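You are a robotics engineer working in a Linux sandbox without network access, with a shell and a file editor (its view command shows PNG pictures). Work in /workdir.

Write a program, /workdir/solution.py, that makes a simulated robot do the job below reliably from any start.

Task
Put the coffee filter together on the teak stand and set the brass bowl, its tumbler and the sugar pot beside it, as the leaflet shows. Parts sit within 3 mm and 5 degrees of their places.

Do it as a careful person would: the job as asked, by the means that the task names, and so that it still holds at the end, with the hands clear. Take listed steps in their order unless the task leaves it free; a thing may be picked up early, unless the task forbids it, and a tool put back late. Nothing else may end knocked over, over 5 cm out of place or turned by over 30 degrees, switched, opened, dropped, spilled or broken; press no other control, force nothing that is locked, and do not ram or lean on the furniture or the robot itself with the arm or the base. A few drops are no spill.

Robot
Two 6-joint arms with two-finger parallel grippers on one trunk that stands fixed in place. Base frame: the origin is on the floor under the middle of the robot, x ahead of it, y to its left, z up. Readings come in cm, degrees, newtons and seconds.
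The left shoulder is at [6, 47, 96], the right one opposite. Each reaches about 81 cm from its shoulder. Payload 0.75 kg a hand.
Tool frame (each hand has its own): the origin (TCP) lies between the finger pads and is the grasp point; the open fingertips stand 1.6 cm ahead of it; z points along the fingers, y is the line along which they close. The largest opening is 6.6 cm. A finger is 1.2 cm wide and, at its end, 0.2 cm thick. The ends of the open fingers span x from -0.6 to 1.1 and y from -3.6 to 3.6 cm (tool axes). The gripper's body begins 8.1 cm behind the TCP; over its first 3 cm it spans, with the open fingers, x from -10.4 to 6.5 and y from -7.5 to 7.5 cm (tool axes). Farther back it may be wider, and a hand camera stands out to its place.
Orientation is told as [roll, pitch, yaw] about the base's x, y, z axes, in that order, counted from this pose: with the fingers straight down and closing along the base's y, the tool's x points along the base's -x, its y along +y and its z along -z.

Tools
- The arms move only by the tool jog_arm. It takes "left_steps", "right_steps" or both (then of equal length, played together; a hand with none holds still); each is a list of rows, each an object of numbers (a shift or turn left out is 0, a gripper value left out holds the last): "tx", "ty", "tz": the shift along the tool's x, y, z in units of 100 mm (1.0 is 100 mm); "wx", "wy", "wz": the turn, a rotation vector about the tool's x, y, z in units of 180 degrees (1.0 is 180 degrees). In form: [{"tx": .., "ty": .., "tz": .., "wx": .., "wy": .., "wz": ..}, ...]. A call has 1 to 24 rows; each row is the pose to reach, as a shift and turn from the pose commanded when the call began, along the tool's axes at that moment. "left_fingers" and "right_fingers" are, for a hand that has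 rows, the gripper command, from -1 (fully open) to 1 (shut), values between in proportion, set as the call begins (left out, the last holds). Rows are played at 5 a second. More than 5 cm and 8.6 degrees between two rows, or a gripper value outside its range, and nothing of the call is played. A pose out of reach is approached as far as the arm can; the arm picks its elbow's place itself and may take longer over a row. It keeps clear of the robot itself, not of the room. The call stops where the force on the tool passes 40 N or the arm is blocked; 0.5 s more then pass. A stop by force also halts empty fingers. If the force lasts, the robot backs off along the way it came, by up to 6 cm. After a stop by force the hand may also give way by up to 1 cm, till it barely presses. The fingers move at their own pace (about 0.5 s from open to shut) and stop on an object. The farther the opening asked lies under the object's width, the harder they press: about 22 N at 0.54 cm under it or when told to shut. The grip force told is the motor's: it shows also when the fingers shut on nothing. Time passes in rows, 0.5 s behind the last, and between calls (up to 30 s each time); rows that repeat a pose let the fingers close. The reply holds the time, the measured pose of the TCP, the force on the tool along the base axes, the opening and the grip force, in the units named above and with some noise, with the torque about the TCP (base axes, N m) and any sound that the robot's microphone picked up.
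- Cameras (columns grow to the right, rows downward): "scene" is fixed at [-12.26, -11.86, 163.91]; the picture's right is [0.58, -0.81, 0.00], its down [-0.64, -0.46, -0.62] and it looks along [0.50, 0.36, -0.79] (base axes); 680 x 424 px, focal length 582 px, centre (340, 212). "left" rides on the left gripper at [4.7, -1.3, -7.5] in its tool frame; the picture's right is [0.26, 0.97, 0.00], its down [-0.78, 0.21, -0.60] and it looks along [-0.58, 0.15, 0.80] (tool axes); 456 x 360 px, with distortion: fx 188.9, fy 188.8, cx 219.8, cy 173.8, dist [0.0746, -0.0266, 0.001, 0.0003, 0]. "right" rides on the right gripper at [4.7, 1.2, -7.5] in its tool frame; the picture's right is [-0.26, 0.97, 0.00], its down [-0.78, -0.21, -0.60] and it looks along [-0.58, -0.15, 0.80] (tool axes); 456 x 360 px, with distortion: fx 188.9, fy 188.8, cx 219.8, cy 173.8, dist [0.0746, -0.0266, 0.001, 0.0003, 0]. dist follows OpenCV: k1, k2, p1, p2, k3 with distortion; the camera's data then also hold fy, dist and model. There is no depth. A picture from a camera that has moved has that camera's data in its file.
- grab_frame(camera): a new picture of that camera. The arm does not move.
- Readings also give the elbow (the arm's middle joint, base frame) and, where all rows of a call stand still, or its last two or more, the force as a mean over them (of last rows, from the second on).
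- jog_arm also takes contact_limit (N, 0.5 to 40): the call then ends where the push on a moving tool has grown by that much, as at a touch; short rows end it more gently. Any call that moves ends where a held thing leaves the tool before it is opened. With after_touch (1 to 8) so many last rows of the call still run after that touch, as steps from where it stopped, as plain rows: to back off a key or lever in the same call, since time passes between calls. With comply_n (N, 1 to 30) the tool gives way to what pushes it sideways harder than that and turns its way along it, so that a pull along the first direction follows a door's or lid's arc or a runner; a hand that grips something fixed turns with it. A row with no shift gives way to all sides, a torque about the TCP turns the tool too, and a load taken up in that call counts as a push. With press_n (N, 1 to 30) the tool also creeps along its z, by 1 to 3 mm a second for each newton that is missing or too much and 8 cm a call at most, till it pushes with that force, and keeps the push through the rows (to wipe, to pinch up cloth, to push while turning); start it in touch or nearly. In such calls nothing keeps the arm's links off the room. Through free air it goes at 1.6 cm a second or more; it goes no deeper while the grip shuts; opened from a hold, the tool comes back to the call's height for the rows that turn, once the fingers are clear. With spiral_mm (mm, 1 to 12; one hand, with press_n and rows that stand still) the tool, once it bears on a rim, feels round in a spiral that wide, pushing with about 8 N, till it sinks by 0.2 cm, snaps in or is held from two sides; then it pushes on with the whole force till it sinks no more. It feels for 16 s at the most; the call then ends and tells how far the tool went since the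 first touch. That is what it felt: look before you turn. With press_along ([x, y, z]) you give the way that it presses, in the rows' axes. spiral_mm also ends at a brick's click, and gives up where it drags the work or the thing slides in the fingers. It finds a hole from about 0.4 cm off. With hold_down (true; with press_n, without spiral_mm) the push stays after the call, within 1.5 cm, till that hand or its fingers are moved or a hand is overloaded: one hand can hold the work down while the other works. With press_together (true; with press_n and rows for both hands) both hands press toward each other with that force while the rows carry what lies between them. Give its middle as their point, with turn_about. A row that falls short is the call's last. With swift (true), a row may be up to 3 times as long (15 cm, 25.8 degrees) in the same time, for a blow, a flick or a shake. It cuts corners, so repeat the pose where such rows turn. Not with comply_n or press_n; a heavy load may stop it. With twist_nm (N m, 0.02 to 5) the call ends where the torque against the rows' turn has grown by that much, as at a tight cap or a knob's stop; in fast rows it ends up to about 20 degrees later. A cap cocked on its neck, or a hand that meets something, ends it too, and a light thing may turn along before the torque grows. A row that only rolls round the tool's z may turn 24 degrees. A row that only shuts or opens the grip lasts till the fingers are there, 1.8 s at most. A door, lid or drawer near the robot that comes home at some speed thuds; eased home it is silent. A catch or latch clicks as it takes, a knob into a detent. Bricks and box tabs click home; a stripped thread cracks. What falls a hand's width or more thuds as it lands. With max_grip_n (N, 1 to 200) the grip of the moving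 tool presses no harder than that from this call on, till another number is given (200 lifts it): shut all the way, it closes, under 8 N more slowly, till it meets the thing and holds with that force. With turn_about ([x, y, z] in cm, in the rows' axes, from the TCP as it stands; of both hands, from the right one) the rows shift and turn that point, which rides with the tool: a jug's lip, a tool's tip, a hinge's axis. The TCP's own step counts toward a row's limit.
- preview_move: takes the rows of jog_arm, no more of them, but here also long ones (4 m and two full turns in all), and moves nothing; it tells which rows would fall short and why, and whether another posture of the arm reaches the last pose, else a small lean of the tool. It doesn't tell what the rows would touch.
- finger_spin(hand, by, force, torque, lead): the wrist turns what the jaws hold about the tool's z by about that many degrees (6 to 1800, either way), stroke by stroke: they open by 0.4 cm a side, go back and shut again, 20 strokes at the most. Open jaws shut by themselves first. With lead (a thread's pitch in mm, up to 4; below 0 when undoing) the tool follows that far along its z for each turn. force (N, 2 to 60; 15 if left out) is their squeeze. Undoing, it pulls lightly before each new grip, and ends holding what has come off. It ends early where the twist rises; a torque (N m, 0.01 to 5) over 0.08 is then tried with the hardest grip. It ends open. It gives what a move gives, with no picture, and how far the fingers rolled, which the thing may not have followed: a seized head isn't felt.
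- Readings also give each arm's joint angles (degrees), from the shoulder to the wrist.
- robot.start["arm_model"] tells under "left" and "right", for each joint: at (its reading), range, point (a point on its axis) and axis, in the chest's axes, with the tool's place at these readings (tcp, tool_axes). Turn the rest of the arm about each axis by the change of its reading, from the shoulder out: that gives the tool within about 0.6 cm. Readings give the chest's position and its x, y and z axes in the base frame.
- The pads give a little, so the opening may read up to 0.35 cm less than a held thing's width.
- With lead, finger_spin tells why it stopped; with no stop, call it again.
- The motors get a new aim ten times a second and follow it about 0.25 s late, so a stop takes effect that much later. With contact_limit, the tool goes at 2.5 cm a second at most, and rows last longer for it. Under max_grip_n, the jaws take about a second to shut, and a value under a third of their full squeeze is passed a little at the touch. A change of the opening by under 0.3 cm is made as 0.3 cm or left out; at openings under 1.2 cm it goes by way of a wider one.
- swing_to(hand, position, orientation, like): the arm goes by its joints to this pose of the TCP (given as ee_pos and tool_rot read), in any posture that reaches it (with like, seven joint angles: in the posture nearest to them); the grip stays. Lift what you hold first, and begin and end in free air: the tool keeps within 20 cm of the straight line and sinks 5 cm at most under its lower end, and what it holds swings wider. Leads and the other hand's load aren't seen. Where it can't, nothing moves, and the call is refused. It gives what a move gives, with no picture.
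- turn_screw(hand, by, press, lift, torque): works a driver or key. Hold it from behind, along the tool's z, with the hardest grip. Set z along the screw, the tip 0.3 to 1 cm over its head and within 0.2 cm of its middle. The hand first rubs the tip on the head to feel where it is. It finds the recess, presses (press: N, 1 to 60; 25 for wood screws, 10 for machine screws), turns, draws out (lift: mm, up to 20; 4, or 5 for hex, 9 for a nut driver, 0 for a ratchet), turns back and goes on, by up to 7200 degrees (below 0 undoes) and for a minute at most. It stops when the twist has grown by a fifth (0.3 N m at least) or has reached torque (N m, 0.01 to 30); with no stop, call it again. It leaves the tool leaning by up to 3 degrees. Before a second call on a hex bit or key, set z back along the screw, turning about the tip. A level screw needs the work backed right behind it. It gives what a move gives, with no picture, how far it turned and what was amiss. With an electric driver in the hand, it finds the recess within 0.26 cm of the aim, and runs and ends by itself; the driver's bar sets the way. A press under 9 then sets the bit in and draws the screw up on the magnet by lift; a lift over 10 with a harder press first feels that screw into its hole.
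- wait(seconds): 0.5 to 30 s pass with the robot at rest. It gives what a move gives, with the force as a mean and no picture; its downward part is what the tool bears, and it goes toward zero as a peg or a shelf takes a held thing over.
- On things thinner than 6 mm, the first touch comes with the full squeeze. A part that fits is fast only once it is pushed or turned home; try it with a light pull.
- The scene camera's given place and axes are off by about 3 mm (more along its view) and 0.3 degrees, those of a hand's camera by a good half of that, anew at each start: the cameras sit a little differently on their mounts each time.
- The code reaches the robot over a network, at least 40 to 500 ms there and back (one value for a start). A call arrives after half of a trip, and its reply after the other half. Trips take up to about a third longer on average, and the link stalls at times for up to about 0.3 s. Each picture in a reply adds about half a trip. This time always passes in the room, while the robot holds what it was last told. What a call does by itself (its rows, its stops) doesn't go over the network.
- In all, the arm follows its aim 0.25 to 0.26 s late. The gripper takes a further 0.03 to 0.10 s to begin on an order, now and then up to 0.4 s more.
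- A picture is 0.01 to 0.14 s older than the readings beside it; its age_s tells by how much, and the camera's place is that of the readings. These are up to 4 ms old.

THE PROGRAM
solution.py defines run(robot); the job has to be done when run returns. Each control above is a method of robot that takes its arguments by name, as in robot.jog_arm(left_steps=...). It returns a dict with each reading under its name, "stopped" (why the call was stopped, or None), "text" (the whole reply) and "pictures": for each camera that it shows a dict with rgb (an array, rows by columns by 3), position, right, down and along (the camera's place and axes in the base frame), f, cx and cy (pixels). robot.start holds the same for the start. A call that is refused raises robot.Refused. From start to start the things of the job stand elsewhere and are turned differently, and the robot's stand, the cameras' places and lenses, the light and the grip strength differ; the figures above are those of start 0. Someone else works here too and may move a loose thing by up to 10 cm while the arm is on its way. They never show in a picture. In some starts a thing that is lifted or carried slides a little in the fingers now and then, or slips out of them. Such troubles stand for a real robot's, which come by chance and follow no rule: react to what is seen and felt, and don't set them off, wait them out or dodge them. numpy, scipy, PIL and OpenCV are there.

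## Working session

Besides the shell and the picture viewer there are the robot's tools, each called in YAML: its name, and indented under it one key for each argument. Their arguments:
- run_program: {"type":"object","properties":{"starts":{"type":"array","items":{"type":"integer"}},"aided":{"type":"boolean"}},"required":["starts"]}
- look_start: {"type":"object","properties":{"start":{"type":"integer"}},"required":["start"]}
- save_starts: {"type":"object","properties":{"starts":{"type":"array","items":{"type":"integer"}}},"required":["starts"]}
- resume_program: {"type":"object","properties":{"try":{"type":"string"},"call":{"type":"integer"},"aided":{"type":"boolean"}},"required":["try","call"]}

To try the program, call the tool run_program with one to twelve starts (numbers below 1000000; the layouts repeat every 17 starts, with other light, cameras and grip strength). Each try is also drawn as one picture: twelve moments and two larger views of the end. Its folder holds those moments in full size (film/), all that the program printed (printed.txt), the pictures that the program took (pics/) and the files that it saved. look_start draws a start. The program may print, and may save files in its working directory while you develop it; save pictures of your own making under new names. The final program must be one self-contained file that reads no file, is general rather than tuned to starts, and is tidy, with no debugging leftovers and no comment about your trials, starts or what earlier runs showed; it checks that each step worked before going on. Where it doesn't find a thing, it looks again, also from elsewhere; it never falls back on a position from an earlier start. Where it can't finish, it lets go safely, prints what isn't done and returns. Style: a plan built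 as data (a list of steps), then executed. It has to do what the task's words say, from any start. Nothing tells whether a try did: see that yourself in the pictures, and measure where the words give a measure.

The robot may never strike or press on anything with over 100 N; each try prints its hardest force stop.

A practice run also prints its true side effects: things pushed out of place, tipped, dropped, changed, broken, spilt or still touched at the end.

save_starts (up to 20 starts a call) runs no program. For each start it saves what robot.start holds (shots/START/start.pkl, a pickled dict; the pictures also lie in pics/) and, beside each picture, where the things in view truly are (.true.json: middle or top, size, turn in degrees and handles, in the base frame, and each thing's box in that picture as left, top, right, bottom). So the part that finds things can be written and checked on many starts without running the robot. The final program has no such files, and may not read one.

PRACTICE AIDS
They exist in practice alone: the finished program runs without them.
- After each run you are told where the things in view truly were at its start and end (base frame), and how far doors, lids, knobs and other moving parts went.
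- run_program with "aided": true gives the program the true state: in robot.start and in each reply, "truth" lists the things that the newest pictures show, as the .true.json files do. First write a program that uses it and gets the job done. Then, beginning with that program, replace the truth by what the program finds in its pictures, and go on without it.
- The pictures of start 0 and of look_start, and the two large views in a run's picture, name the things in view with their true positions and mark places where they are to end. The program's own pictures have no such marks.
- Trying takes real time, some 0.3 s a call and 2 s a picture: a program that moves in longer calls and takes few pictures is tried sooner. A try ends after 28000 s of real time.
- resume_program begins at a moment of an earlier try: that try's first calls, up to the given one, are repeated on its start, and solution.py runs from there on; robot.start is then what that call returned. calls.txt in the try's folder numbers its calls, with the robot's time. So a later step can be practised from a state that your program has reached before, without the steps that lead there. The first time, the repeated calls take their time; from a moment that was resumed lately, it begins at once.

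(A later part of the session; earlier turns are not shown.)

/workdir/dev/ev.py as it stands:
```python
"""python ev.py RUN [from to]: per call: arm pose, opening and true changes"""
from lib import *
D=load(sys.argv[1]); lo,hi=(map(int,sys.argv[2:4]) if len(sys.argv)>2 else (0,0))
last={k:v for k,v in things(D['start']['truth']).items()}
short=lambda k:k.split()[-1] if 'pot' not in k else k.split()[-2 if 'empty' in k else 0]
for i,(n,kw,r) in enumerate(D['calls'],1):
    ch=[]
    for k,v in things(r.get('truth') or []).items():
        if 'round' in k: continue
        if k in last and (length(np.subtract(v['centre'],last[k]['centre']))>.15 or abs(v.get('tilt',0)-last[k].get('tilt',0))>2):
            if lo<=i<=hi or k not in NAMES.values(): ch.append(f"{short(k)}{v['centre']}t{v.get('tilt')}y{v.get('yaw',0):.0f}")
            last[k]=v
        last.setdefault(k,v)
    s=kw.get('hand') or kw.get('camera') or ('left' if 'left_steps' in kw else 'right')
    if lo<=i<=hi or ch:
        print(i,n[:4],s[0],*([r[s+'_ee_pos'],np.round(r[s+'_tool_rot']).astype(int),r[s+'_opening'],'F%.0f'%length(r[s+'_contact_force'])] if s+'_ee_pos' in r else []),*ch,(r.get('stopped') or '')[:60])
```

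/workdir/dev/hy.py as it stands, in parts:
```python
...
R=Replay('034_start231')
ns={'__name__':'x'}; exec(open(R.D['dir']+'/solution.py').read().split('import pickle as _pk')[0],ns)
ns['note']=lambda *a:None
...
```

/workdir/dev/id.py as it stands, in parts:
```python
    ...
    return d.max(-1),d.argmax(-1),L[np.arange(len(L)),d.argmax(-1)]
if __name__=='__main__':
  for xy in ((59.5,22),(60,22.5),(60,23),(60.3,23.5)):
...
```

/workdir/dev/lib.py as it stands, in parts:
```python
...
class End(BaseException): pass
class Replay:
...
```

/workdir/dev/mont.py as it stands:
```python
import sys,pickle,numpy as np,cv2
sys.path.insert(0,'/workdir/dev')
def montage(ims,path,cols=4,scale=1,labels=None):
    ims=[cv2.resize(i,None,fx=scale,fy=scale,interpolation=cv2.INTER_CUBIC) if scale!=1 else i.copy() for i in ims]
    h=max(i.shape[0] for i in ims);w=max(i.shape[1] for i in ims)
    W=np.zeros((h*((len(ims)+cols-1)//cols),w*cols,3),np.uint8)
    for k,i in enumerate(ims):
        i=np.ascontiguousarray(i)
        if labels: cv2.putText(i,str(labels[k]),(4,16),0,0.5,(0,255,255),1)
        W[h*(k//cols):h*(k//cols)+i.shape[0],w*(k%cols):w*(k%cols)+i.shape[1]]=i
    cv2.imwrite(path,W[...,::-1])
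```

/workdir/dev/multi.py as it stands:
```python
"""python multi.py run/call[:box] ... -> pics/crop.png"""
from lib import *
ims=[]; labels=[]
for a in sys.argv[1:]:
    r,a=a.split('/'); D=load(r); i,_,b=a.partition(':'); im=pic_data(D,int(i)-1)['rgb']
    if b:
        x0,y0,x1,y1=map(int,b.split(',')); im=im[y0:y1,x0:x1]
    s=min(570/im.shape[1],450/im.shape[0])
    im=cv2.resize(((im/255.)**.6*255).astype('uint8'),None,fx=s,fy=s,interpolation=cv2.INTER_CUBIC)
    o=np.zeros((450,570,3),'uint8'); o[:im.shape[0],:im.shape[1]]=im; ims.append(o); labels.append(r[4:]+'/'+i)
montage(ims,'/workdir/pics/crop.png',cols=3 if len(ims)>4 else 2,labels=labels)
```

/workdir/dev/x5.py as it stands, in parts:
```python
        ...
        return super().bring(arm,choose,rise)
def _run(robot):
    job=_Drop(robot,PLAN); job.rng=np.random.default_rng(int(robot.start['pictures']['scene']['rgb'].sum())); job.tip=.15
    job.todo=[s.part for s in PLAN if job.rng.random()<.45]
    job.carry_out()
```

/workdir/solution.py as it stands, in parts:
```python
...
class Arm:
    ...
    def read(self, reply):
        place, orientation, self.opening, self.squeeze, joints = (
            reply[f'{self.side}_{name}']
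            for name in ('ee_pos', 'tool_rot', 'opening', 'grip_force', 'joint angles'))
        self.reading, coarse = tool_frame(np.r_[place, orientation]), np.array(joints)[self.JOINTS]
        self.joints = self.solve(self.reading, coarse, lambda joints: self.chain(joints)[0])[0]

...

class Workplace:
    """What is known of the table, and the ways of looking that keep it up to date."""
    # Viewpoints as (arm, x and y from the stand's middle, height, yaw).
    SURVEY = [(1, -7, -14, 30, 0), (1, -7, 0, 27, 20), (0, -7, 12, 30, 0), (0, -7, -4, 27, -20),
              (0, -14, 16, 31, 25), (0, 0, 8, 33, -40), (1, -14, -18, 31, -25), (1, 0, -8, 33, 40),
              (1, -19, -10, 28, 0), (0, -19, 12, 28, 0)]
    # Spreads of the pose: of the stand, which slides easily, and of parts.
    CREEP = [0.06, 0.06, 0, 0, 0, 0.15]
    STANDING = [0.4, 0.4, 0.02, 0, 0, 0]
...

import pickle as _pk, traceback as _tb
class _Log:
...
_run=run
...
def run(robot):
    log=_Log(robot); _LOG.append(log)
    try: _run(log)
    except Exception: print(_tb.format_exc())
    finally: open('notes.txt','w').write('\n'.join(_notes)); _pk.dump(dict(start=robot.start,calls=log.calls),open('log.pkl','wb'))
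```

run_program:
  starts: [261,262,268,271]
  aided: true

```text
start 261: the program ran to its end; ended at 1220 s after 442 calls; force stops 0; side effects: none; picture: runs/040_start261/film.png
truly, at the start (base frame, cm): empty lower pot middle [44.5, 20.8, 79.0], turned -90.0 degrees; upper coffee pot middle [34.1, 20.3, 79.6], turned -86.0 degrees; coffee plunger middle [32.4, 11.0, 78.0], turned -99.0 degrees; filter lid middle [31.8, 1.2, 77.3], turned -98.0 degrees; brass bowl middle [45.2, -18.3, 78.0], turned -90.0 degrees; brass tumbler middle [31.7, -8.8, 79.7], turned -87.0 degrees; sugar pot middle [31.2, -20.6, 78.1], turned -76.0 degrees; cucumber round middle [35.8, -29.3, 77.5], turned 52.0 degrees; tomato round middle [43.2, -33.0, 77.6], turned 134.0 degrees; small steel dip bowl middle [56.2, -15.0, 77.8], turned 90.0 degrees; tomato ketchup bottle flip lid middle [57.5, 5.0, 96.0], turned to -0.0 degrees (shut 0.0, open 150.0); cucumber round middle [35.8, -36.8, 77.5], turned 115.0 degrees; teak coffee stand middle [45.5, 2.3, 76.9], turned -90.0 degrees; tomato round middle [43.2, -40.5, 77.6], turned 6.0 degrees; pale wooden board middle [39.5, -40.5, 76.6], turned -90.0 degrees; tomato ketchup bottle middle [57.5, 5.0, 85.8], turned 82.0 degrees
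truly, at the end (base frame, cm): empty lower pot middle [45.3, 11.7, 80.0], turned -49.0 degrees; upper coffee pot middle [35.9, 20.3, 79.6], turned -63.0 degrees; coffee plunger middle [32.4, 11.0, 78.0], turned -99.0 degrees; brass bowl middle [45.2, -18.3, 78.0], turned -90.0 degrees; brass tumbler middle [31.7, -8.8, 79.7], turned -87.0 degrees; sugar pot middle [31.2, -20.6, 78.1], turned -76.0 degrees; leaflet middle [39.3, 48.6, 89.3], turned -90.0 degrees; cucumber round middle [35.8, -44.2, 77.5], turned -11.0 degrees; cucumber round middle [35.8, -36.8, 77.5], turned 115.0 degrees; cucumber round middle [35.8, -51.8, 77.5], turned 139.0 degrees; cucumber round middle [35.8, -29.3, 77.5], turned 52.0 degrees; pale wooden board middle [39.5, -40.5, 76.6], turned -90.0 degrees; tomato round middle [43.2, -40.5, 77.6], turned 6.0 degrees; tomato round middle [43.2, -48.0, 77.6], turned -83.0 degrees; tomato round middle [43.2, -33.0, 77.6], turned 134.0 degrees
truly, parts that move: tomato ketchup bottle flip lid turns from 0 (shut) to 150 (open) degrees: -0 at the start, -0 to -0 on the way, -0 at the end; dial turns from 0 (shut) to 355 (open) degrees: 0 at the start, 0 to 0 on the way, 0 at the end; lunch box lid turns from 0 (shut) to 105 (open) degrees: -0 at the start, -0 to -0 on the way, -0 at the end
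Setback: the left arm was stopped: stopped in row 8 (left hand): the held thing left the tool; the commanded pose is now the measured one
Setback: the upper pot is not seen in the hand
Setback: the upper pot is not where it was
Setback: the upper pot is not where it was
Setback: the upper pot is not where it was
Setback: the upper pot is not where it was
Setback: the upper pot is not where it was
Setback: the upper pot is not where it was
Not done: upper pot, plunger, lid, brass bowl, brass tumbler, sugar pot

start 262: the program ran to its end; ended at 414 s after 300 calls; force stops 0; side effects: none; picture: runs/040_start262/film.png
truly, at the start (base frame, cm): empty lower pot middle [43.3, 22.5, 79.0], turned -170.0 degrees; upper coffee pot middle [34.0, 20.8, 79.6], turned -90.0 degrees; coffee plunger middle [33.0, 13.3, 78.0], turned -4.0 degrees; filter lid middle [33.6, 3.7, 77.3], turned -83.0 degrees; brass bowl middle [45.7, -18.2, 78.0], turned -93.0 degrees; brass tumbler middle [34.5, -7.3, 79.7], turned -82.0 degrees; sugar pot middle [32.7, -15.9, 78.1], turned 88.0 degrees; cucumber round middle [35.8, -29.3, 77.5], turned 52.0 degrees; tomato round middle [43.2, -33.0, 77.6], turned 134.0 degrees; tomato ketchup bottle flip lid middle [57.5, 5.0, 96.0], turned to -0.0 degrees (shut 0.0, open 150.0); teak coffee stand middle [45.5, 2.3, 76.9], turned -90.0 degrees; cucumber round middle [35.8, -36.8, 77.5], turned 115.0 degrees; small steel dip bowl middle [56.2, -15.0, 77.8], turned 90.0 degrees; tomato ketchup bottle middle [57.5, 5.0, 85.8], turned 82.0 degrees; pale wooden board middle [39.5, -40.5, 76.6], turned -90.0 degrees; tomato round middle [43.2, -40.5, 77.6], turned 6.0 degrees
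truly, at the end (base frame, cm): empty lower pot middle [45.4, 12.0, 80.0], turned 148.0 degrees; upper coffee pot middle [45.5, 12.0, 85.6], turned -132.0 degrees; filter lid middle [45.5, 12.0, 89.6], turned -64.0 degrees; brass bowl middle [45.5, 2.2, 79.0], turned -94.0 degrees; brass tumbler middle [45.4, 2.1, 81.1], turned -108.0 degrees; sugar pot middle [45.5, -7.4, 79.1], turned 113.0 degrees; leaflet middle [39.4, 48.5, 89.3], turned -90.0 degrees; cucumber round middle [35.8, -44.2, 77.5], turned -11.0 degrees; cucumber round middle [35.8, -36.8, 77.5], turned 115.0 degrees; cucumber round middle [35.8, -51.8, 77.5], turned 139.0 degrees; pale wooden board middle [39.5, -40.5, 76.6], turned -90.0 degrees; cucumber round middle [35.8, -29.3, 77.5], turned 52.0 degrees; tomato round middle [43.2, -40.5, 77.6], turned 6.0 degrees; tomato round middle [43.2, -48.0, 77.6], turned -83.0 degrees; tomato round middle [43.2, -33.0, 77.6], turned 134.0 degrees
truly, parts that move: tomato ketchup bottle flip lid turns from 0 (shut) to 150 (open) degrees: -0 at the start, -0 to -0 on the way, -0 at the end; dial turns from 0 (shut) to 355 (open) degrees: 0 at the start, 0 to 0 on the way, 0 at the end; lunch box lid turns from 0 (shut) to 105 (open) degrees: -0 at the start, -0 to -0 on the way, -0 at the end
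All parts are in their places.

start 268: the program ran to its end; ended at 382 s after 287 calls; force stops 0; side effects: none; picture: runs/040_start268/film.png
truly, at the start (base frame, cm): empty lower pot middle [48.8, 37.1, 79.0], turned -83.0 degrees; upper coffee pot middle [39.4, 35.3, 79.6], turned -87.0 degrees; coffee plunger middle [37.3, 27.2, 78.0], turned -53.0 degrees; filter lid middle [36.9, 16.4, 77.3], turned -81.0 degrees; brass bowl middle [50.0, -2.7, 78.0], turned -90.0 degrees; brass tumbler middle [38.6, 5.6, 79.7], turned -112.0 degrees; sugar pot middle [37.5, -5.7, 78.1], turned -150.0 degrees; cucumber round middle [40.8, -14.2, 77.5], turned 52.0 degrees; tomato round middle [48.2, -18.0, 77.6], turned 134.0 degrees; cucumber round middle [40.8, -21.7, 77.5], turned 115.0 degrees; teak coffee stand middle [50.5, 17.3, 76.9], turned -90.0 degrees; dial middle [61.0, 33.0, 80.8], turned to 0.0 degrees (shut 0.0, open 355.0); small steel dip bowl middle [61.2, 0.0, 77.8], turned 90.0 degrees; pale wooden board middle [44.5, -25.5, 76.6], turned -90.0 degrees; tomato round middle [48.2, -25.5, 77.6], turned 6.0 degrees; leaflet middle [44.6, 63.8, 89.3], turned -91.0 degrees
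truly, at the end (base frame, cm): empty lower pot middle [50.4, 27.0, 80.0], turned -128.0 degrees; upper coffee pot middle [50.4, 27.0, 85.6], turned -122.0 degrees; filter lid middle [50.4, 26.9, 89.6], turned -75.0 degrees; brass bowl middle [50.5, 17.2, 79.0], turned -2.0 degrees; brass tumbler middle [50.4, 17.3, 81.1], turned -150.0 degrees; sugar pot middle [50.6, 7.7, 79.1], turned -133.0 degrees; cucumber round middle [40.8, -36.8, 77.5], turned 139.0 degrees; cucumber round middle [40.8, -29.2, 77.5], turned -11.0 degrees; leaflet middle [44.6, 63.8, 89.3], turned -91.0 degrees; tomato round middle [48.2, -32.9, 77.6], turned -83.0 degrees; cucumber round middle [40.8, -21.7, 77.5], turned 115.0 degrees; pale wooden board middle [44.5, -25.5, 76.6], turned -90.0 degrees; tomato round middle [48.2, -25.5, 77.6], turned 6.0 degrees
truly, parts that move: dial turns from 0 (shut) to 355 (open) degrees: 0 at the start, 0 to 0 on the way, 0 at the end; tomato ketchup bottle flip lid turns from 0 (shut) to 150 (open) degrees: -0 at the start, -0 to -0 on the way, -0 at the end; lunch box lid turns from 0 (shut) to 105 (open) degrees: -0 at the start, -0 to -0 on the way, -0 at the end
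All parts are in their places.

start 271: the program ran to its end; ended at 513 s after 327 calls; force stops 0; side effects: none; picture: runs/040_start271/film.png
truly, at the start (base frame, cm): empty lower pot middle [53.7, 22.5, 79.0], turned -85.0 degrees; upper coffee pot middle [44.0, 20.8, 79.6], turned -90.0 degrees; coffee plunger middle [45.4, 12.7, 78.0], turned -86.0 degrees; filter lid middle [40.2, 3.2, 77.3], turned -172.0 degrees; brass bowl middle [55.9, -17.8, 78.0], turned -89.0 degrees; brass tumbler middle [42.1, -10.1, 79.7], turned -103.0 degrees; sugar pot middle [42.2, -18.9, 78.1], turned 73.0 degrees; cucumber round middle [45.8, -29.3, 77.5], turned 52.0 degrees; tomato ketchup bottle flip lid middle [67.5, 5.0, 96.0], turned to -0.0 degrees (shut 0.0, open 150.0); teak coffee stand middle [55.5, 2.3, 76.9], turned -90.0 degrees; leaflet middle [49.4, 48.5, 89.3], turned -90.0 degrees; cucumber round middle [45.8, -36.8, 77.5], turned 115.0 degrees; dial middle [66.0, 18.0, 80.8], turned to 0.0 degrees (shut 0.0, open 355.0); tomato ketchup bottle middle [67.5, 5.0, 85.8], turned 82.0 degrees
truly, at the end (base frame, cm): empty lower pot middle [55.5, 12.1, 80.0], turned -121.0 degrees; upper coffee pot middle [55.6, 12.1, 85.6], turned -123.0 degrees; filter lid middle [55.6, 12.0, 89.6], turned -173.0 degrees; brass bowl middle [55.8, 2.4, 79.0], turned -64.0 degrees; brass tumbler middle [55.7, 2.5, 81.1], turned -65.0 degrees; sugar pot middle [55.7, -7.2, 79.1], turned 92.0 degrees; leaflet middle [49.4, 48.5, 89.3], turned -90.0 degrees; cucumber round middle [45.8, -44.2, 77.5], turned -11.0 degrees; cucumber round middle [45.8, -36.8, 77.5], turned 115.0 degrees; cucumber round middle [45.8, -51.8, 77.5], turned 139.0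 degrees; cucumber round middle [45.8, -29.3, 77.5], turned 52.0 degrees; pale wooden board middle [49.5, -40.5, 76.6], turned -90.0 degrees; tomato round middle [53.2, -40.5, 77.6], turned 6.0 degrees; tomato round middle [53.2, -48.0, 77.6], turned -83.0 degrees; tomato round middle [53.2, -33.0, 77.6], turned 134.0 degrees
truly, parts that move: tomato ketchup bottle flip lid turns from 0 (shut) to 150 (open) degrees: -0 at the start, -0 to -0 on the way, -0 at the end; dial turns from 0 (shut) to 355 (open) degrees: 0 at the start, 0 to 0 on the way, 0 at the end; lunch box lid turns from 0 (shut) to 105 (open) degrees: -0 at the start, -0 to -0 on the way, -0 at the end
All parts are in their places.
```

```bash
cd /workdir; cp dev/final_v9.py solution.py; export OMP_NUM_THREADS=1 OPENBLAS_NUM_THREADS=1; awk '$1>=60' runs/040_start261/notes.txt | grep -v "slide?" | awk '!/fallen\?/ || $0 ~ /\] 0\.(4[5-9]|[5-9])/' | cut -c1-150; python dev/ev.py 040_start261 66 84
```

```text
61 sight upper pot 0.7161682 [32.44 19.07 76.  ] 0.0 0.01
67 load upper 0.61/142 teak  0.66/31 [32.44 19.23 78.01] 0.73 [1.45 0.02 4.41] 5.63
69 SETBACK the left arm was stopped: stopped in row 8 (left hand): the held thing left the tool; the commanded pose is now the measured one
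73 inspect upper pot True -0.12978047
107 survey 10 ['upper pot']
107   fallen? [47.   20.33 76.  ] 0.59 t92 h55 | 0.59 t90 h55 | 0.58 t89 h-125 | 0.48 t93 h-124
110 ends [-0.02 -0.11  0.   -0.   -0.01  0.    0.    0.    0.    0.    0.03]
110 grasp upper pot 5.07 left 4.0 [  46.11   19.01   78.78   12.07   30.02 -119.74]
113 sight upper pot 0.48798886 [49.05 22.99 79.01] 92.44 0.71
115 sight upper pot 0.48390663 [49.1  23.16 78.95] 95.36 0.18
122 load upper 0.32/104 teak  0.60/44 [48.94 23.19 80.51] 95.16 [3.83 0.   2.06] 5.57
122 SETBACK the upper pot is not seen in the hand
127 SLID [4.3  0.16 2.61] 5.57
133 aside [ 36.88  20.82  81.45  -1.47 -41.29  37.65] 14.95
138 inspect upper pot True -0.09928639
172 survey 10 ['upper pot']
172 grasp upper pot 1.02 left 4.6 [ 35.92  20.    81.22  -0.   -20.    40.  ]
174 sight upper pot 0.41290653 [34.82 20.06 75.13] 1.93 1.67
174 SETBACK the upper pot is not where it was
178 inspect upper pot True -0.1
212 survey 10 ['upper pot']
212   fallen? [45.67 15.   77.8 ] 0.61 t1 h-132 | 0.34 t92 h-89 | 0.30 t91 h-87 | 0.28 t89 h92
212 grasp upper pot 0.56 left 4.6 [ 44.37  11.13  80.54   1.22 -15.48 -20.26]
214 sight upper pot 0.67831814 [44.17 11.09 75.85] 0.89 0.21
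216 sight upper pot 0.6869645 [44.24 11.11 75.79] 1.09 0.09
224 load upper 0.65/142 teak  0.58/84 [44.2  11.26 77.68] 0.49 [1.65 0.03 4.38] 5.6
231 load upper 0.64/142 teak  0.58/67 lower 0.11/79 [44.16 11.19 86.05] 0.28 [1.65 0.05 4.38] 5.6
233 load upper 0.65/142 teak  0.58/86 lower 0.13/41 [44.1  11.11 83.38] 0.35 [1.66 0.04 4.38] 5.6
241 load upper 0.66/142 teak  0.58/85 lower 0.08/29 [44.03 11.23 81.79] 0.1 [1.66 0.03 4.38] 5.6
241 seat [0. 0. 0.]
241    off [-0.05 -0.   -0.21] [-0.19  0.04 -0.21] 0.1
244 load upper 0.66/142 teak  0.58/83 lower 0.11/46 [44.15 11.28 83.28] 0.18 [1.66 0.03 4.38] 5.6
249 load upper 0.68/142 teak  0.60/84 lower 0.13/29 [44.11 11.29 81.79] 0.29 [1.65 0.03 4.38] 5.6
249 seat [ 0.06 -0.01  0.  ]
249    off [ 0.04  0.05 -0.21] [-0.1   0.1  -0.21] 0.29
252 sight upper pot 0.14526193 [44.11 11.29 81.79] 0.0 0.0
252 SETBACK the upper pot is not where it was
254 inspect upper pot True -0.2
288 survey 10 ['upper pot']
288 grasp upper pot 0.56 left 4.6 [ 44.34  11.43  86.46   0.   -15.    30.  ]
290 sight upper pot 0.137433 [44.11 11.29 81.79] 0.0 0.0
290 SETBACK the upper pot is not where it was
294 inspect upper pot True -0.19
328 survey 10 ['upper pot']
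328 grasp upper pot 0.56 left 4.6 [ 44.34  11.43  86.46   0.   -15.    30.  ]
330 sight upper pot 0.12987188 [44.11 11.29 81.79] 0.0 0.0
330 SETBACK the upper pot is not where it was
334 inspect upper pot True -0.16
368 survey 10 ['upper pot']
368 grasp upper pot 0.55 left 4.6 [ 44.34  11.43  86.46   0.   -15.    30.  ]
370 sight upper pot 0.08986205 [44.11 11.29 81.79] 0.0 0.0
370 SETBACK the upper pot is not where it was
374 inspect upper pot True -0.19
408 survey 10 ['upper pot']
408   fallen? [47.67  9.   77.8 ] 0.62 t1 h-156 | 0.29 t92 h-169 | 0.28 t89 h-20 | 0.27 t92 h171
408 grasp upper pot 0.56 left 4.6 [ 44.46  11.11  80.57   0.8  -15.79 -20.46]
410 sight upper pot 0.6911438 [44.3  11.05 75.8 ] 1.41 0.21
413 sight upper pot 0.7003641 [44.33 11.06 75.77] 1.42 0.05
420 load upper 0.65/142 teak  0.55/78 [44.08 11.36 77.41] 0.83 [1.7  0.03 4.48] 5.7
431 load upper 0.61/142 teak  0.55/63 lower 0.07/76 [44.31 11.2  86.01] 0.26 [1.69 0.05 4.49] 5.7
433 load upper 0.64/142 teak  0.58/82 lower 0.11/45 [44.19 11.2  83.49] 0.04 [1.71 0.03 4.48] 5.7
437 load upper 0.66/142 teak  0.59/85 lower 0.10/29 [44.21 11.25 81.88] 0.16 [1.7  0.04 4.48] 5.7
437 seat [0. 0. 0.]
437    off [ 0.02  0.02 -0.12] [-0.13  0.09 -0.12] 0.16
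440 sight upper pot 0.14606294 [44.21 11.25 81.88] 0.0 0.0
440 SETBACK the upper pot is not where it was
66 jog_ l [34.01, 20.81, 82.49] [ -1 -13  43] 5.63 F9 upper[34.1, 20.3, 81.6]t0y-86 
67 grab l 
68 jog_ l [33.81, 20.85, 90.48] [ -1 -13  42] 0.0 F4 upper[45.7, 22.6, 78.9]t90y144 stopped in row 8 (left hand): the held thing left the tool; 
69 swin l [33.79, 20.87, 90.28] [ -1 -13  42] 0.0 F4 upper[48.5, 20.7, 78.8]t90y143 
70 jog_ l [33.72, 20.94, 90.18] [  0 -13  42] 6.59 F3 
71 jog_ l [32.59, 20.06, 95.22] [  0 -13  42] 6.59 F6 
72 jog_ l [45.45, 13.64, 101.36] [-2  1  0] 6.59 F4 
73 grab l 
74 jog_ l [44.12, 13.47, 100.96] [-3  1  0] 6.59 F13 
75 grab l 
76 jog_ l [25.8, 28.09, 109.83] [-2  1  0] 6.59 F9 
77 jog_ l [26.29, 43.01, 110.24] [-3 -2  0] 6.59 F3 
78 jog_ r [25.78, -25.8, 109.82] [ 1  1 -1] 6.59 F8 
79 jog_ r [41.06, -13.37, 105.86] [ 2 11  0] 6.59 F19 
80 grab r 
81 jog_ r [32.79, -1.23, 102.49] [ 2 -9 19] 6.59 F19 
82 grab r 
83 jog_ r [25.53, -25.9, 109.64] [ 1  1 -1] 6.59 F9 
84 jog_ r [25.1, -40.83, 109.92] [ 2  0 -1] 6.59 F7 
```

View /workdir/runs/040_start261/film.png

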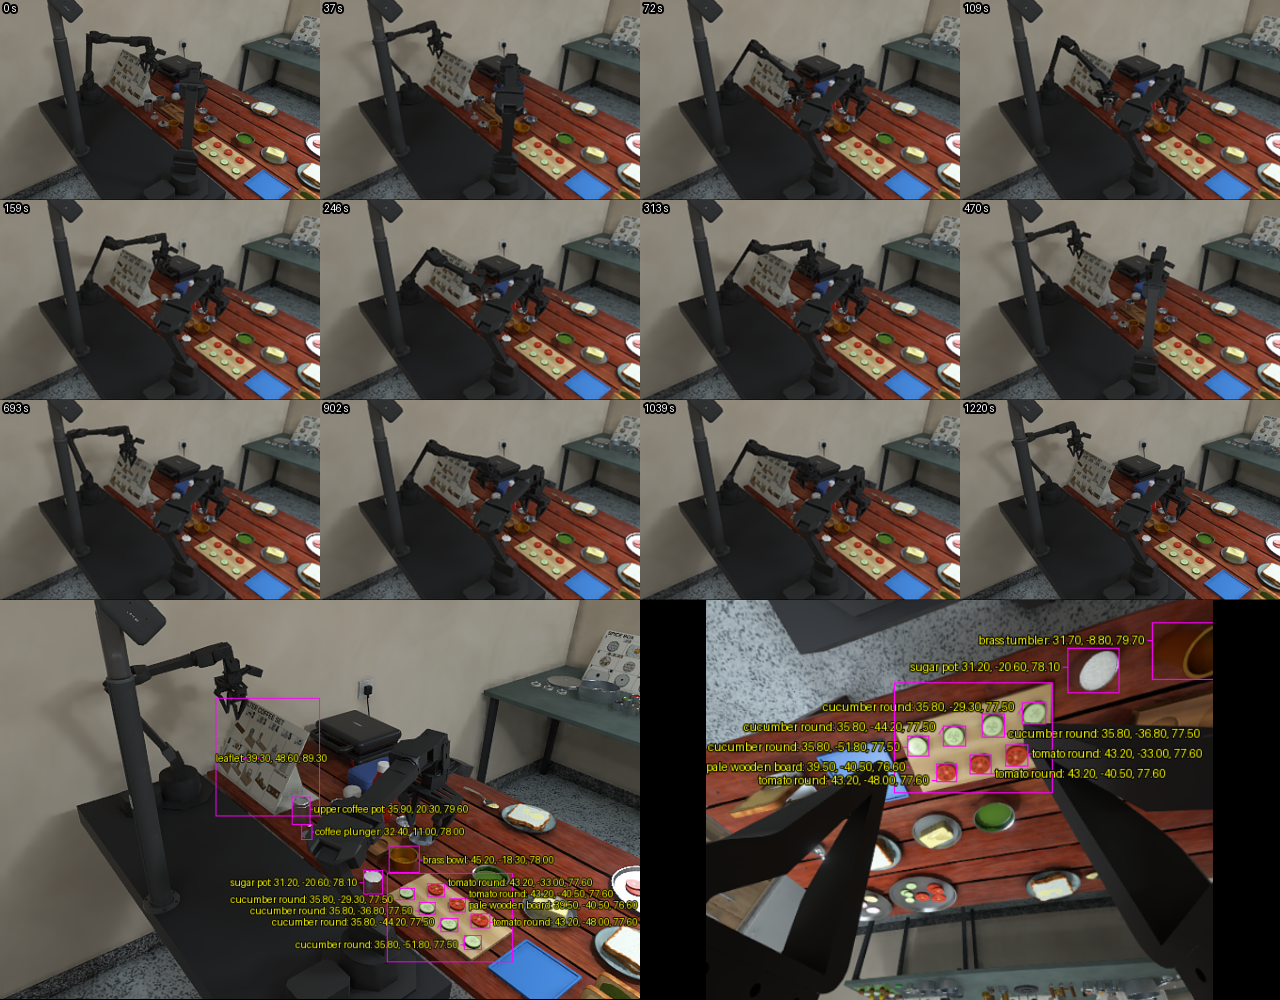

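```bash
cd /workdir; export OMP_NUM_THREADS=1 OPENBLAS_NUM_THREADS=1; python dev/ev.py 040_start261 108 140 | grep upper | cut -c1-140; python dev/multi.py 040_start261/110 040_start261/113 040_start261/115 040_start261/122 040_start261/174 040_start261/80; grep -h " ends " runs/*/notes.txt | cut -c1-120; grep -l " ends " runs/*/notes.txt
```

```text
121 jog_ l [47.97, 20.99, 79.73] [  12   32 -114] 5.57 F8 upper[48.4, 20.7, 80.4]t90y142 
124 jog_ l [47.71, 20.92, 102.34] [  12   31 -116] 5.57 F8 upper[48.0, 20.9, 103.2]t91y143 
126 jog_ l [44.28, 21.06, 102.89] [  6   6 -61] 5.57 F19 upper[44.2, 21.4, 103.1]t118y-167 
128 jog_ l [41.1, 21.6, 102.82] [  0 -16 -10] 5.57 F8 upper[40.8, 21.5, 102.8]t143y-122 
130 jog_ l [37.9, 22.39, 102.06] [ -3 -38  40] 5.57 F10 upper[37.9, 21.6, 102.4]t167y-77 
132 jog_ l [38.21, 22.37, 82.27] [ -3 -39  42] 5.57 F4 upper[38.2, 21.2, 82.4]t168y-77 
134 jog_ l [38.24, 22.44, 80.98] [ -4 -40  42] 5.57 F4 upper[38.3, 21.3, 81.1]t168y-77 
136 jog_ l [34.29, 19.78, 85.92] [ -3 -39  41] 6.56 F7 upper[35.9, 20.3, 79.6]t180y-63 
77 ends teak  0.68/139 lower 0.67/112 [ 0.06  0.09  0.   -0.    0.03  0.01  0.01  0.    0.    0.   -0.02]
127 ends teak  0.65/148 lower 0.71/112 [ 0.04  0.06  0.   -0.    0.02  0.01  0.    0.    0.    0.    0.  ]
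254 ends teak  0.72/56 upper 0.68/167 [ 0.03  0.05  0.05  0.    0.03 -0.    0.    0.    0.01  0.08  0.03]
74 ends teak  0.71/101 lower 0.53/112 [-0.03  0.    0.    0.   -0.04  0.    0.    0.    0.    0.   -0.04]
125 ends teak  0.00/0 lower 0.41/112 [0.1  0.   0.   0.   0.01]
205 ends teak  0.60/285 lower 0.23/111 [-0.07  0.    0.    0.    0.    0.    0.    0.    0.    0.    0.  ]
241 ends teak  0.61/328 lower 0.22/111 [0.05 0.   0.   0.   0.   0.   0.   0.   0.   0.   0.  ]
102 ends teak  0.76/62 upper 0.66/167 [-0.    0.    0.05  0.   -0.   -0.01  0.    0.    0.03  0.04  0.01]
80 ends teak  0.81/108 lower 0.61/112 [ 0.02  0.01 -0.04  0.    0.02  0.    0.    0.    0.    0.    0.02]
110 ends [ 0.13  0.    0.09  0.    0.    0.    0.    0.   -0.03  0.12 -0.02]
168 ends [0.27 0.02 0.   0.   0.   0.   0.   0.   0.   0.   0.  ]
75 ends [-0.07 -0.02  0.    0.   -0.05  0.    0.    0.    0.    0.    0.  ]
58 ends [0.09 0.   0.   0.   0.  ]
82 ends [-0.09  0.    0.    0.    0.  ]
106 ends [-0.09  0.    0.    0.    0.  ]
130 ends [-0.08  0.    0.    0.    0.  ]
424 ends [0.01 0.01 0.03 0.   0.   0.   0.   0.   0.   0.03 0.01]
107 ends [ 0.6   0.    0.   -0.    0.    0.    0.    0.    0.    0.03  0.  ]
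110 ends [-0.02 -0.11  0.   -0.   -0.01  0.    0.    0.    0.    0.    0.03]
runs/022_start0/notes.txt
runs/022_start14/notes.txt
runs/022_start4/notes.txt
runs/022_start8/notes.txt
runs/027_start1/notes.txt
runs/027_start11/notes.txt
runs/034_start222/notes.txt
runs/034_start231/notes.txt
runs/035_start229/notes.txt
runs/036_start226/notes.txt
runs/040_start261/notes.txt
```

View /workdir/pics/crop.png

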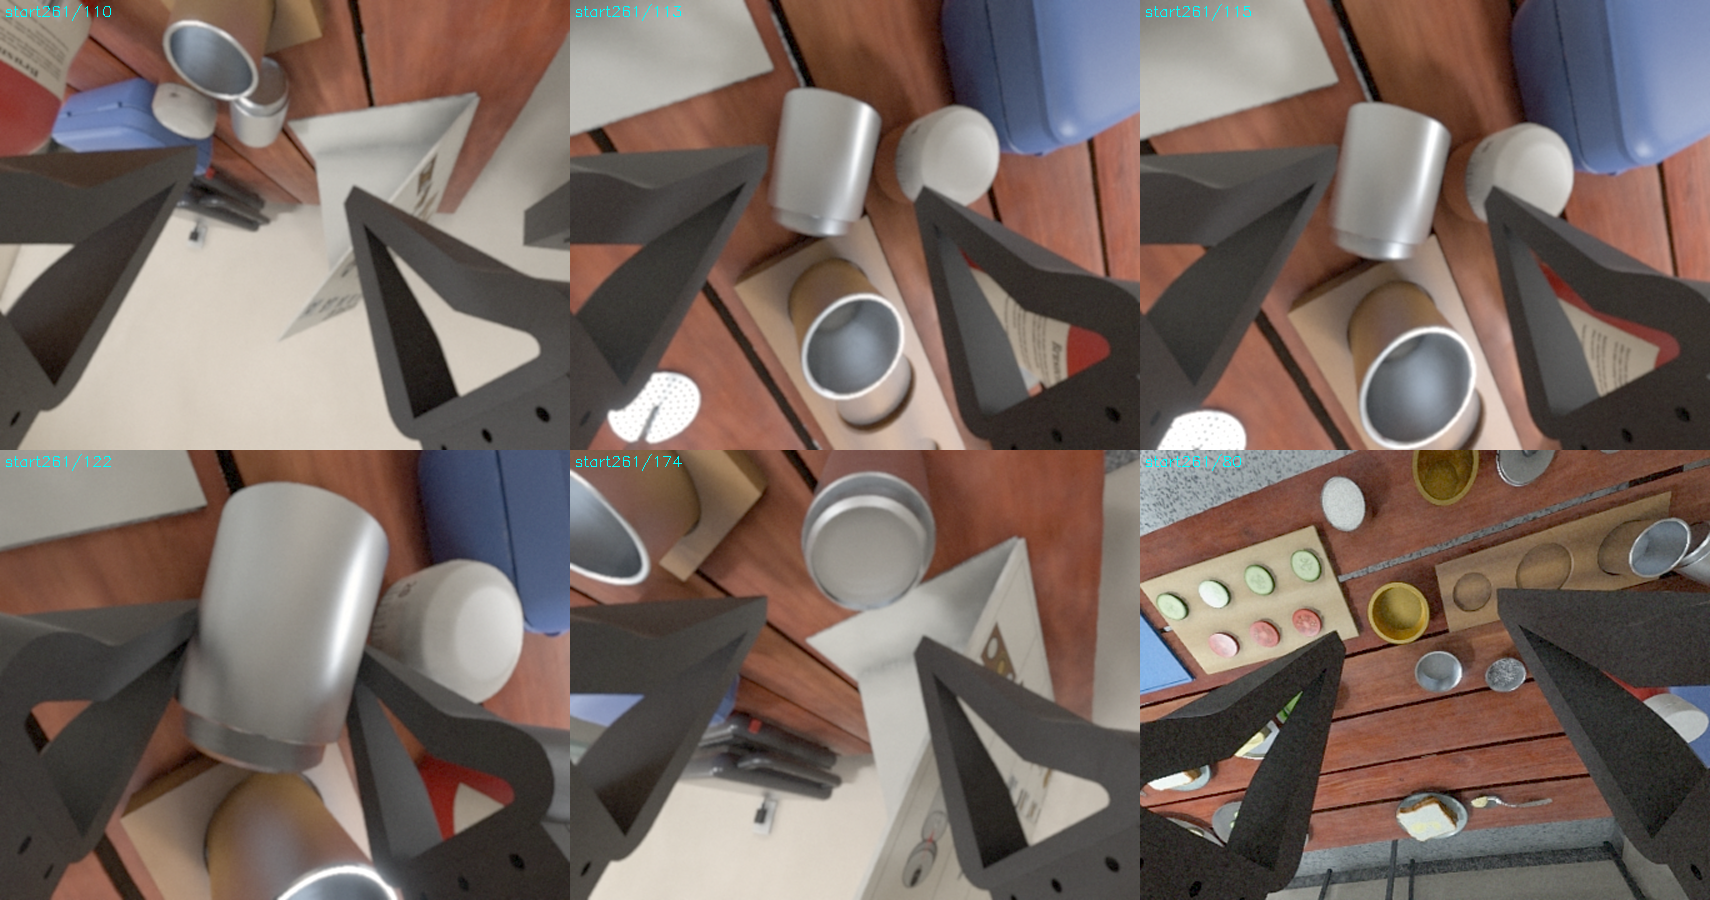

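```bash
cd /workdir; export OMP_NUM_THREADS=1 OPENBLAS_NUM_THREADS=1; cat > dev/ig.py <<'E'
"""replays runs with their own code and saves the state at tell_ends_apart with the later close pictures"""
import sys,os
from lib import *
os.makedirs('/workdir/dev/ends',exist_ok=True)
for run in sys.argv[1:]:
    R=Replay(run); ns={'__name__':'x'}; src=open(R.D['dir']+'/solution.py').read()
    exec(src.split('import pickle as _pk')[0],ns); ns['note']=lambda *a:None; ns['told']=lambda *a:''; ns['print']=lambda *a:None
    runner=ns['run']
    if '_Drop' in src or '_run(robot)' in src.split('import pickle as _pk')[1].split('finally:')[1]:
        exec(src.split('import pickle as _pk')[1].split("'wb'))",1)[1],ns); runner=ns['_run']; R.calls=[]
    W=ns['Workplace']; te=W.tell_ends_apart; me=W.measure; cur={}
    last=max(int(l.split()[0]) for l in open(R.D['dir']+'/notes.txt') if ' ends ' in l)+9
    pack=lambda p:{k:(v.astype('uint8') if k=='rgb' else v) for k,v in vars(p).items() if k!='tone'}
    def tell(self,pictures,part):
        cur.clear(); cur.update(run=run,call=R.i,part=part.name,survey=[pack(p) for p in pictures],close=[],stand=self.stand.pose,
            bodies={p.name:b.pose for p,b in self.bodies.items()},seated=[p.name for p in self.seated])
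        te(self,pictures,part); cur['chosen']=self.bodies[part].pose
    def measure(self,arm,picture,parts=()):
        f=me(self,arm,picture,parts)
        if cur and len(cur['close'])<3 and [p.name for p in parts]==[cur['part']] and not arm.held:
            cur['close'].append((pack(picture),self.bodies[parts[0]].pose)); pickle.dump(cur,open(f"/workdir/dev/ends/{run}_{cur['call']}.pkl",'wb'))
        if R.i>last: raise End('done')
        return f
    W.tell_ends_apart=tell; W.measure=measure
    class Tap:
        Refused=R.Refused; start=R.start
        @property
        def calls(s): return R.D['calls'][:R.i]
        def __getattr__(s,n): return getattr(R,n)
    try: runner(Tap())
    except End as e: print(run,R.i,e,flush=True)
    except Exception as e: print(run,R.i,repr(e),flush=True)
E
timeout 575 python dev/ig.py 040_start261 036_start226 034_start222 034_start231 027_start11 027_start1; ls dev/ends
python - <<'E'
import re,glob,numpy as np,collections
A=collections.defaultdict(list)
for f in glob.glob('/workdir/runs/0[34][0-9]_*/notes.txt'):
    first=None
    for l in open(f):
        if ' grasp ' in l: n=0
        g=re.match(r'\d+ load (\w+) \S+ teak +\S+ (\w+) +([\d.]+)/(\d+)',l)
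        if g and '040_start261' not in f:
            if int(g[4])>30: A[g[1],g[2],min(n,1)].append((float(g[3]),int(g[4]),f[14:26]))
            n+=1
for k,v in sorted(A.items()): print(k,len(v),sorted(v)[:4],np.percentile([x[0] for x in v],[10,50]))
E
```

```text
040_start261 122 done
036_start226 118 done
034_start222 88 done
034_start231 142 done
027_start11 181 done
027_start1 121 done
027_start11_166.pkl
027_start1_108.pkl
034_start222_72.pkl
034_start231_103.pkl
034_start231_127.pkl
034_start231_55.pkl
034_start231_79.pkl
036_start226_105.pkl
040_start261_107.pkl
('brass', 'brass', 0) 22 [(0.62, 56, '035_start232'), (0.64, 141, '035_start229'), (0.65, 137, '036_start226'), (0.66, 82, '038_start254')] [0.651 0.69 ]
('brass', 'brass', 1) 62 [(0.6, 112, '035_start229'), (0.63, 81, '040_start268'), (0.63, 82, '036_start231'), (0.63, 82, '036_start231')] [0.64 0.71]
('lid', 'upper', 0) 19 [(0.46, 40, '040_start268'), (0.47, 41, '035_start229'), (0.53, 42, '040_start262'), (0.54, 44, '030_start211')] [0.518 0.63 ]
('lid', 'upper', 1) 19 [(0.01, 34, '035_start232'), (0.13, 80, '030_start228'), (0.14, 80, '031_start228'), (0.15, 80, '040_start268')] [0.138 0.19 ]
('plung', 'upper', 0) 23 [(0.48, 65, '040_start268'), (0.57, 63, '036_start231'), (0.58, 64, '040_start262'), (0.72, 65, '030_start228')] [0.608 0.79 ]
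('plung', 'upper', 1) 54 [(0.51, 54, '036_start231'), (0.51, 59, '040_start268'), (0.52, 51, '034_start222'), (0.52, 51, '035_start229')] [0.56  0.635]
('upper', 'lower', 0) 22 [(0.49, 86, '035_start231'), (0.52, 82, '035_start229'), (0.54, 63, '038_start254'), (0.54, 69, '040_start271')] [0.54  0.615]
('upper', 'lower', 1) 56 [(0.3, 43, '035_start231'), (0.3, 45, '031_start227'), (0.34, 34, '031_start224'), (0.35, 44, '030_start228')] [0.4   0.605]
```

```bash
cd /workdir && ls src dev && wc -l src/* solution.py && diff -rq src dev/src_v9
```

```text
dev:
a5.py
a6.py
ac.py
ac2.py
around.py
base.py
bench.py
build.sh
c1.py
calib.py
cases
collect.py
crop.py
dumpf.py
e1.py
e2.py
e3.py
e4.py
e5.py
ed.py
ends
ev.py
f1.py
f2.py
fallen
final.sh
final_v7.py
final_v8.py
final_v9.py
fing.pkl
fl.py
g1.py
g2.py
g3.py
g4.py
g5.py
g6.py
g7.py
h1.py
held
hs.py
ht.py
hu.py
hv.py
hw.py
hx.py
hy.py
hz.py
ia.py
ib.py
ic.py
id.py
ie.py
ig.py
k1.py
k2.py
lag.py
lf.py
lib.py
lint.py
logger.py
m7.py
m8.py
mask0.pkl
mont.py
mounts.pkl
multi.py
notes.py
off.py
p1.py
p2.py
p3.py
pl.py
pm.py
poses4.pkl
q1.py
q2.py
q3.py
q4.py
q5.py
q6.py
rp.py
se.py
sets.pkl
slides.py
sm.py
so.py
src_v1
src_v2
src_v3
src_v4
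src_v5
src_v6
src_v7
src_v8
src_v9
st.py
t1.py
t2.py
t3.py
t4.py
t5.py
t6.py
t7.py
t8.py
tr.py
vis0.py
x1.py
x2.py
x3.py
x4.py
x5.py
z1.py

src:
1_geometry.py
2_things.py
3_vision.py
4_search.py
5_arm.py
6_planning.py
7_workplace.py
8_handling.py
9_job.py
   120 src/1_geometry.py
   275 src/2_things.py
   188 src/3_vision.py
   126 src/4_search.py
   240 src/5_arm.py
   181 src/6_planning.py
   280 src/7_workplace.py
   146 src/8_handling.py
   190 src/9_job.py
  1733 solution.py
  3479 total
```

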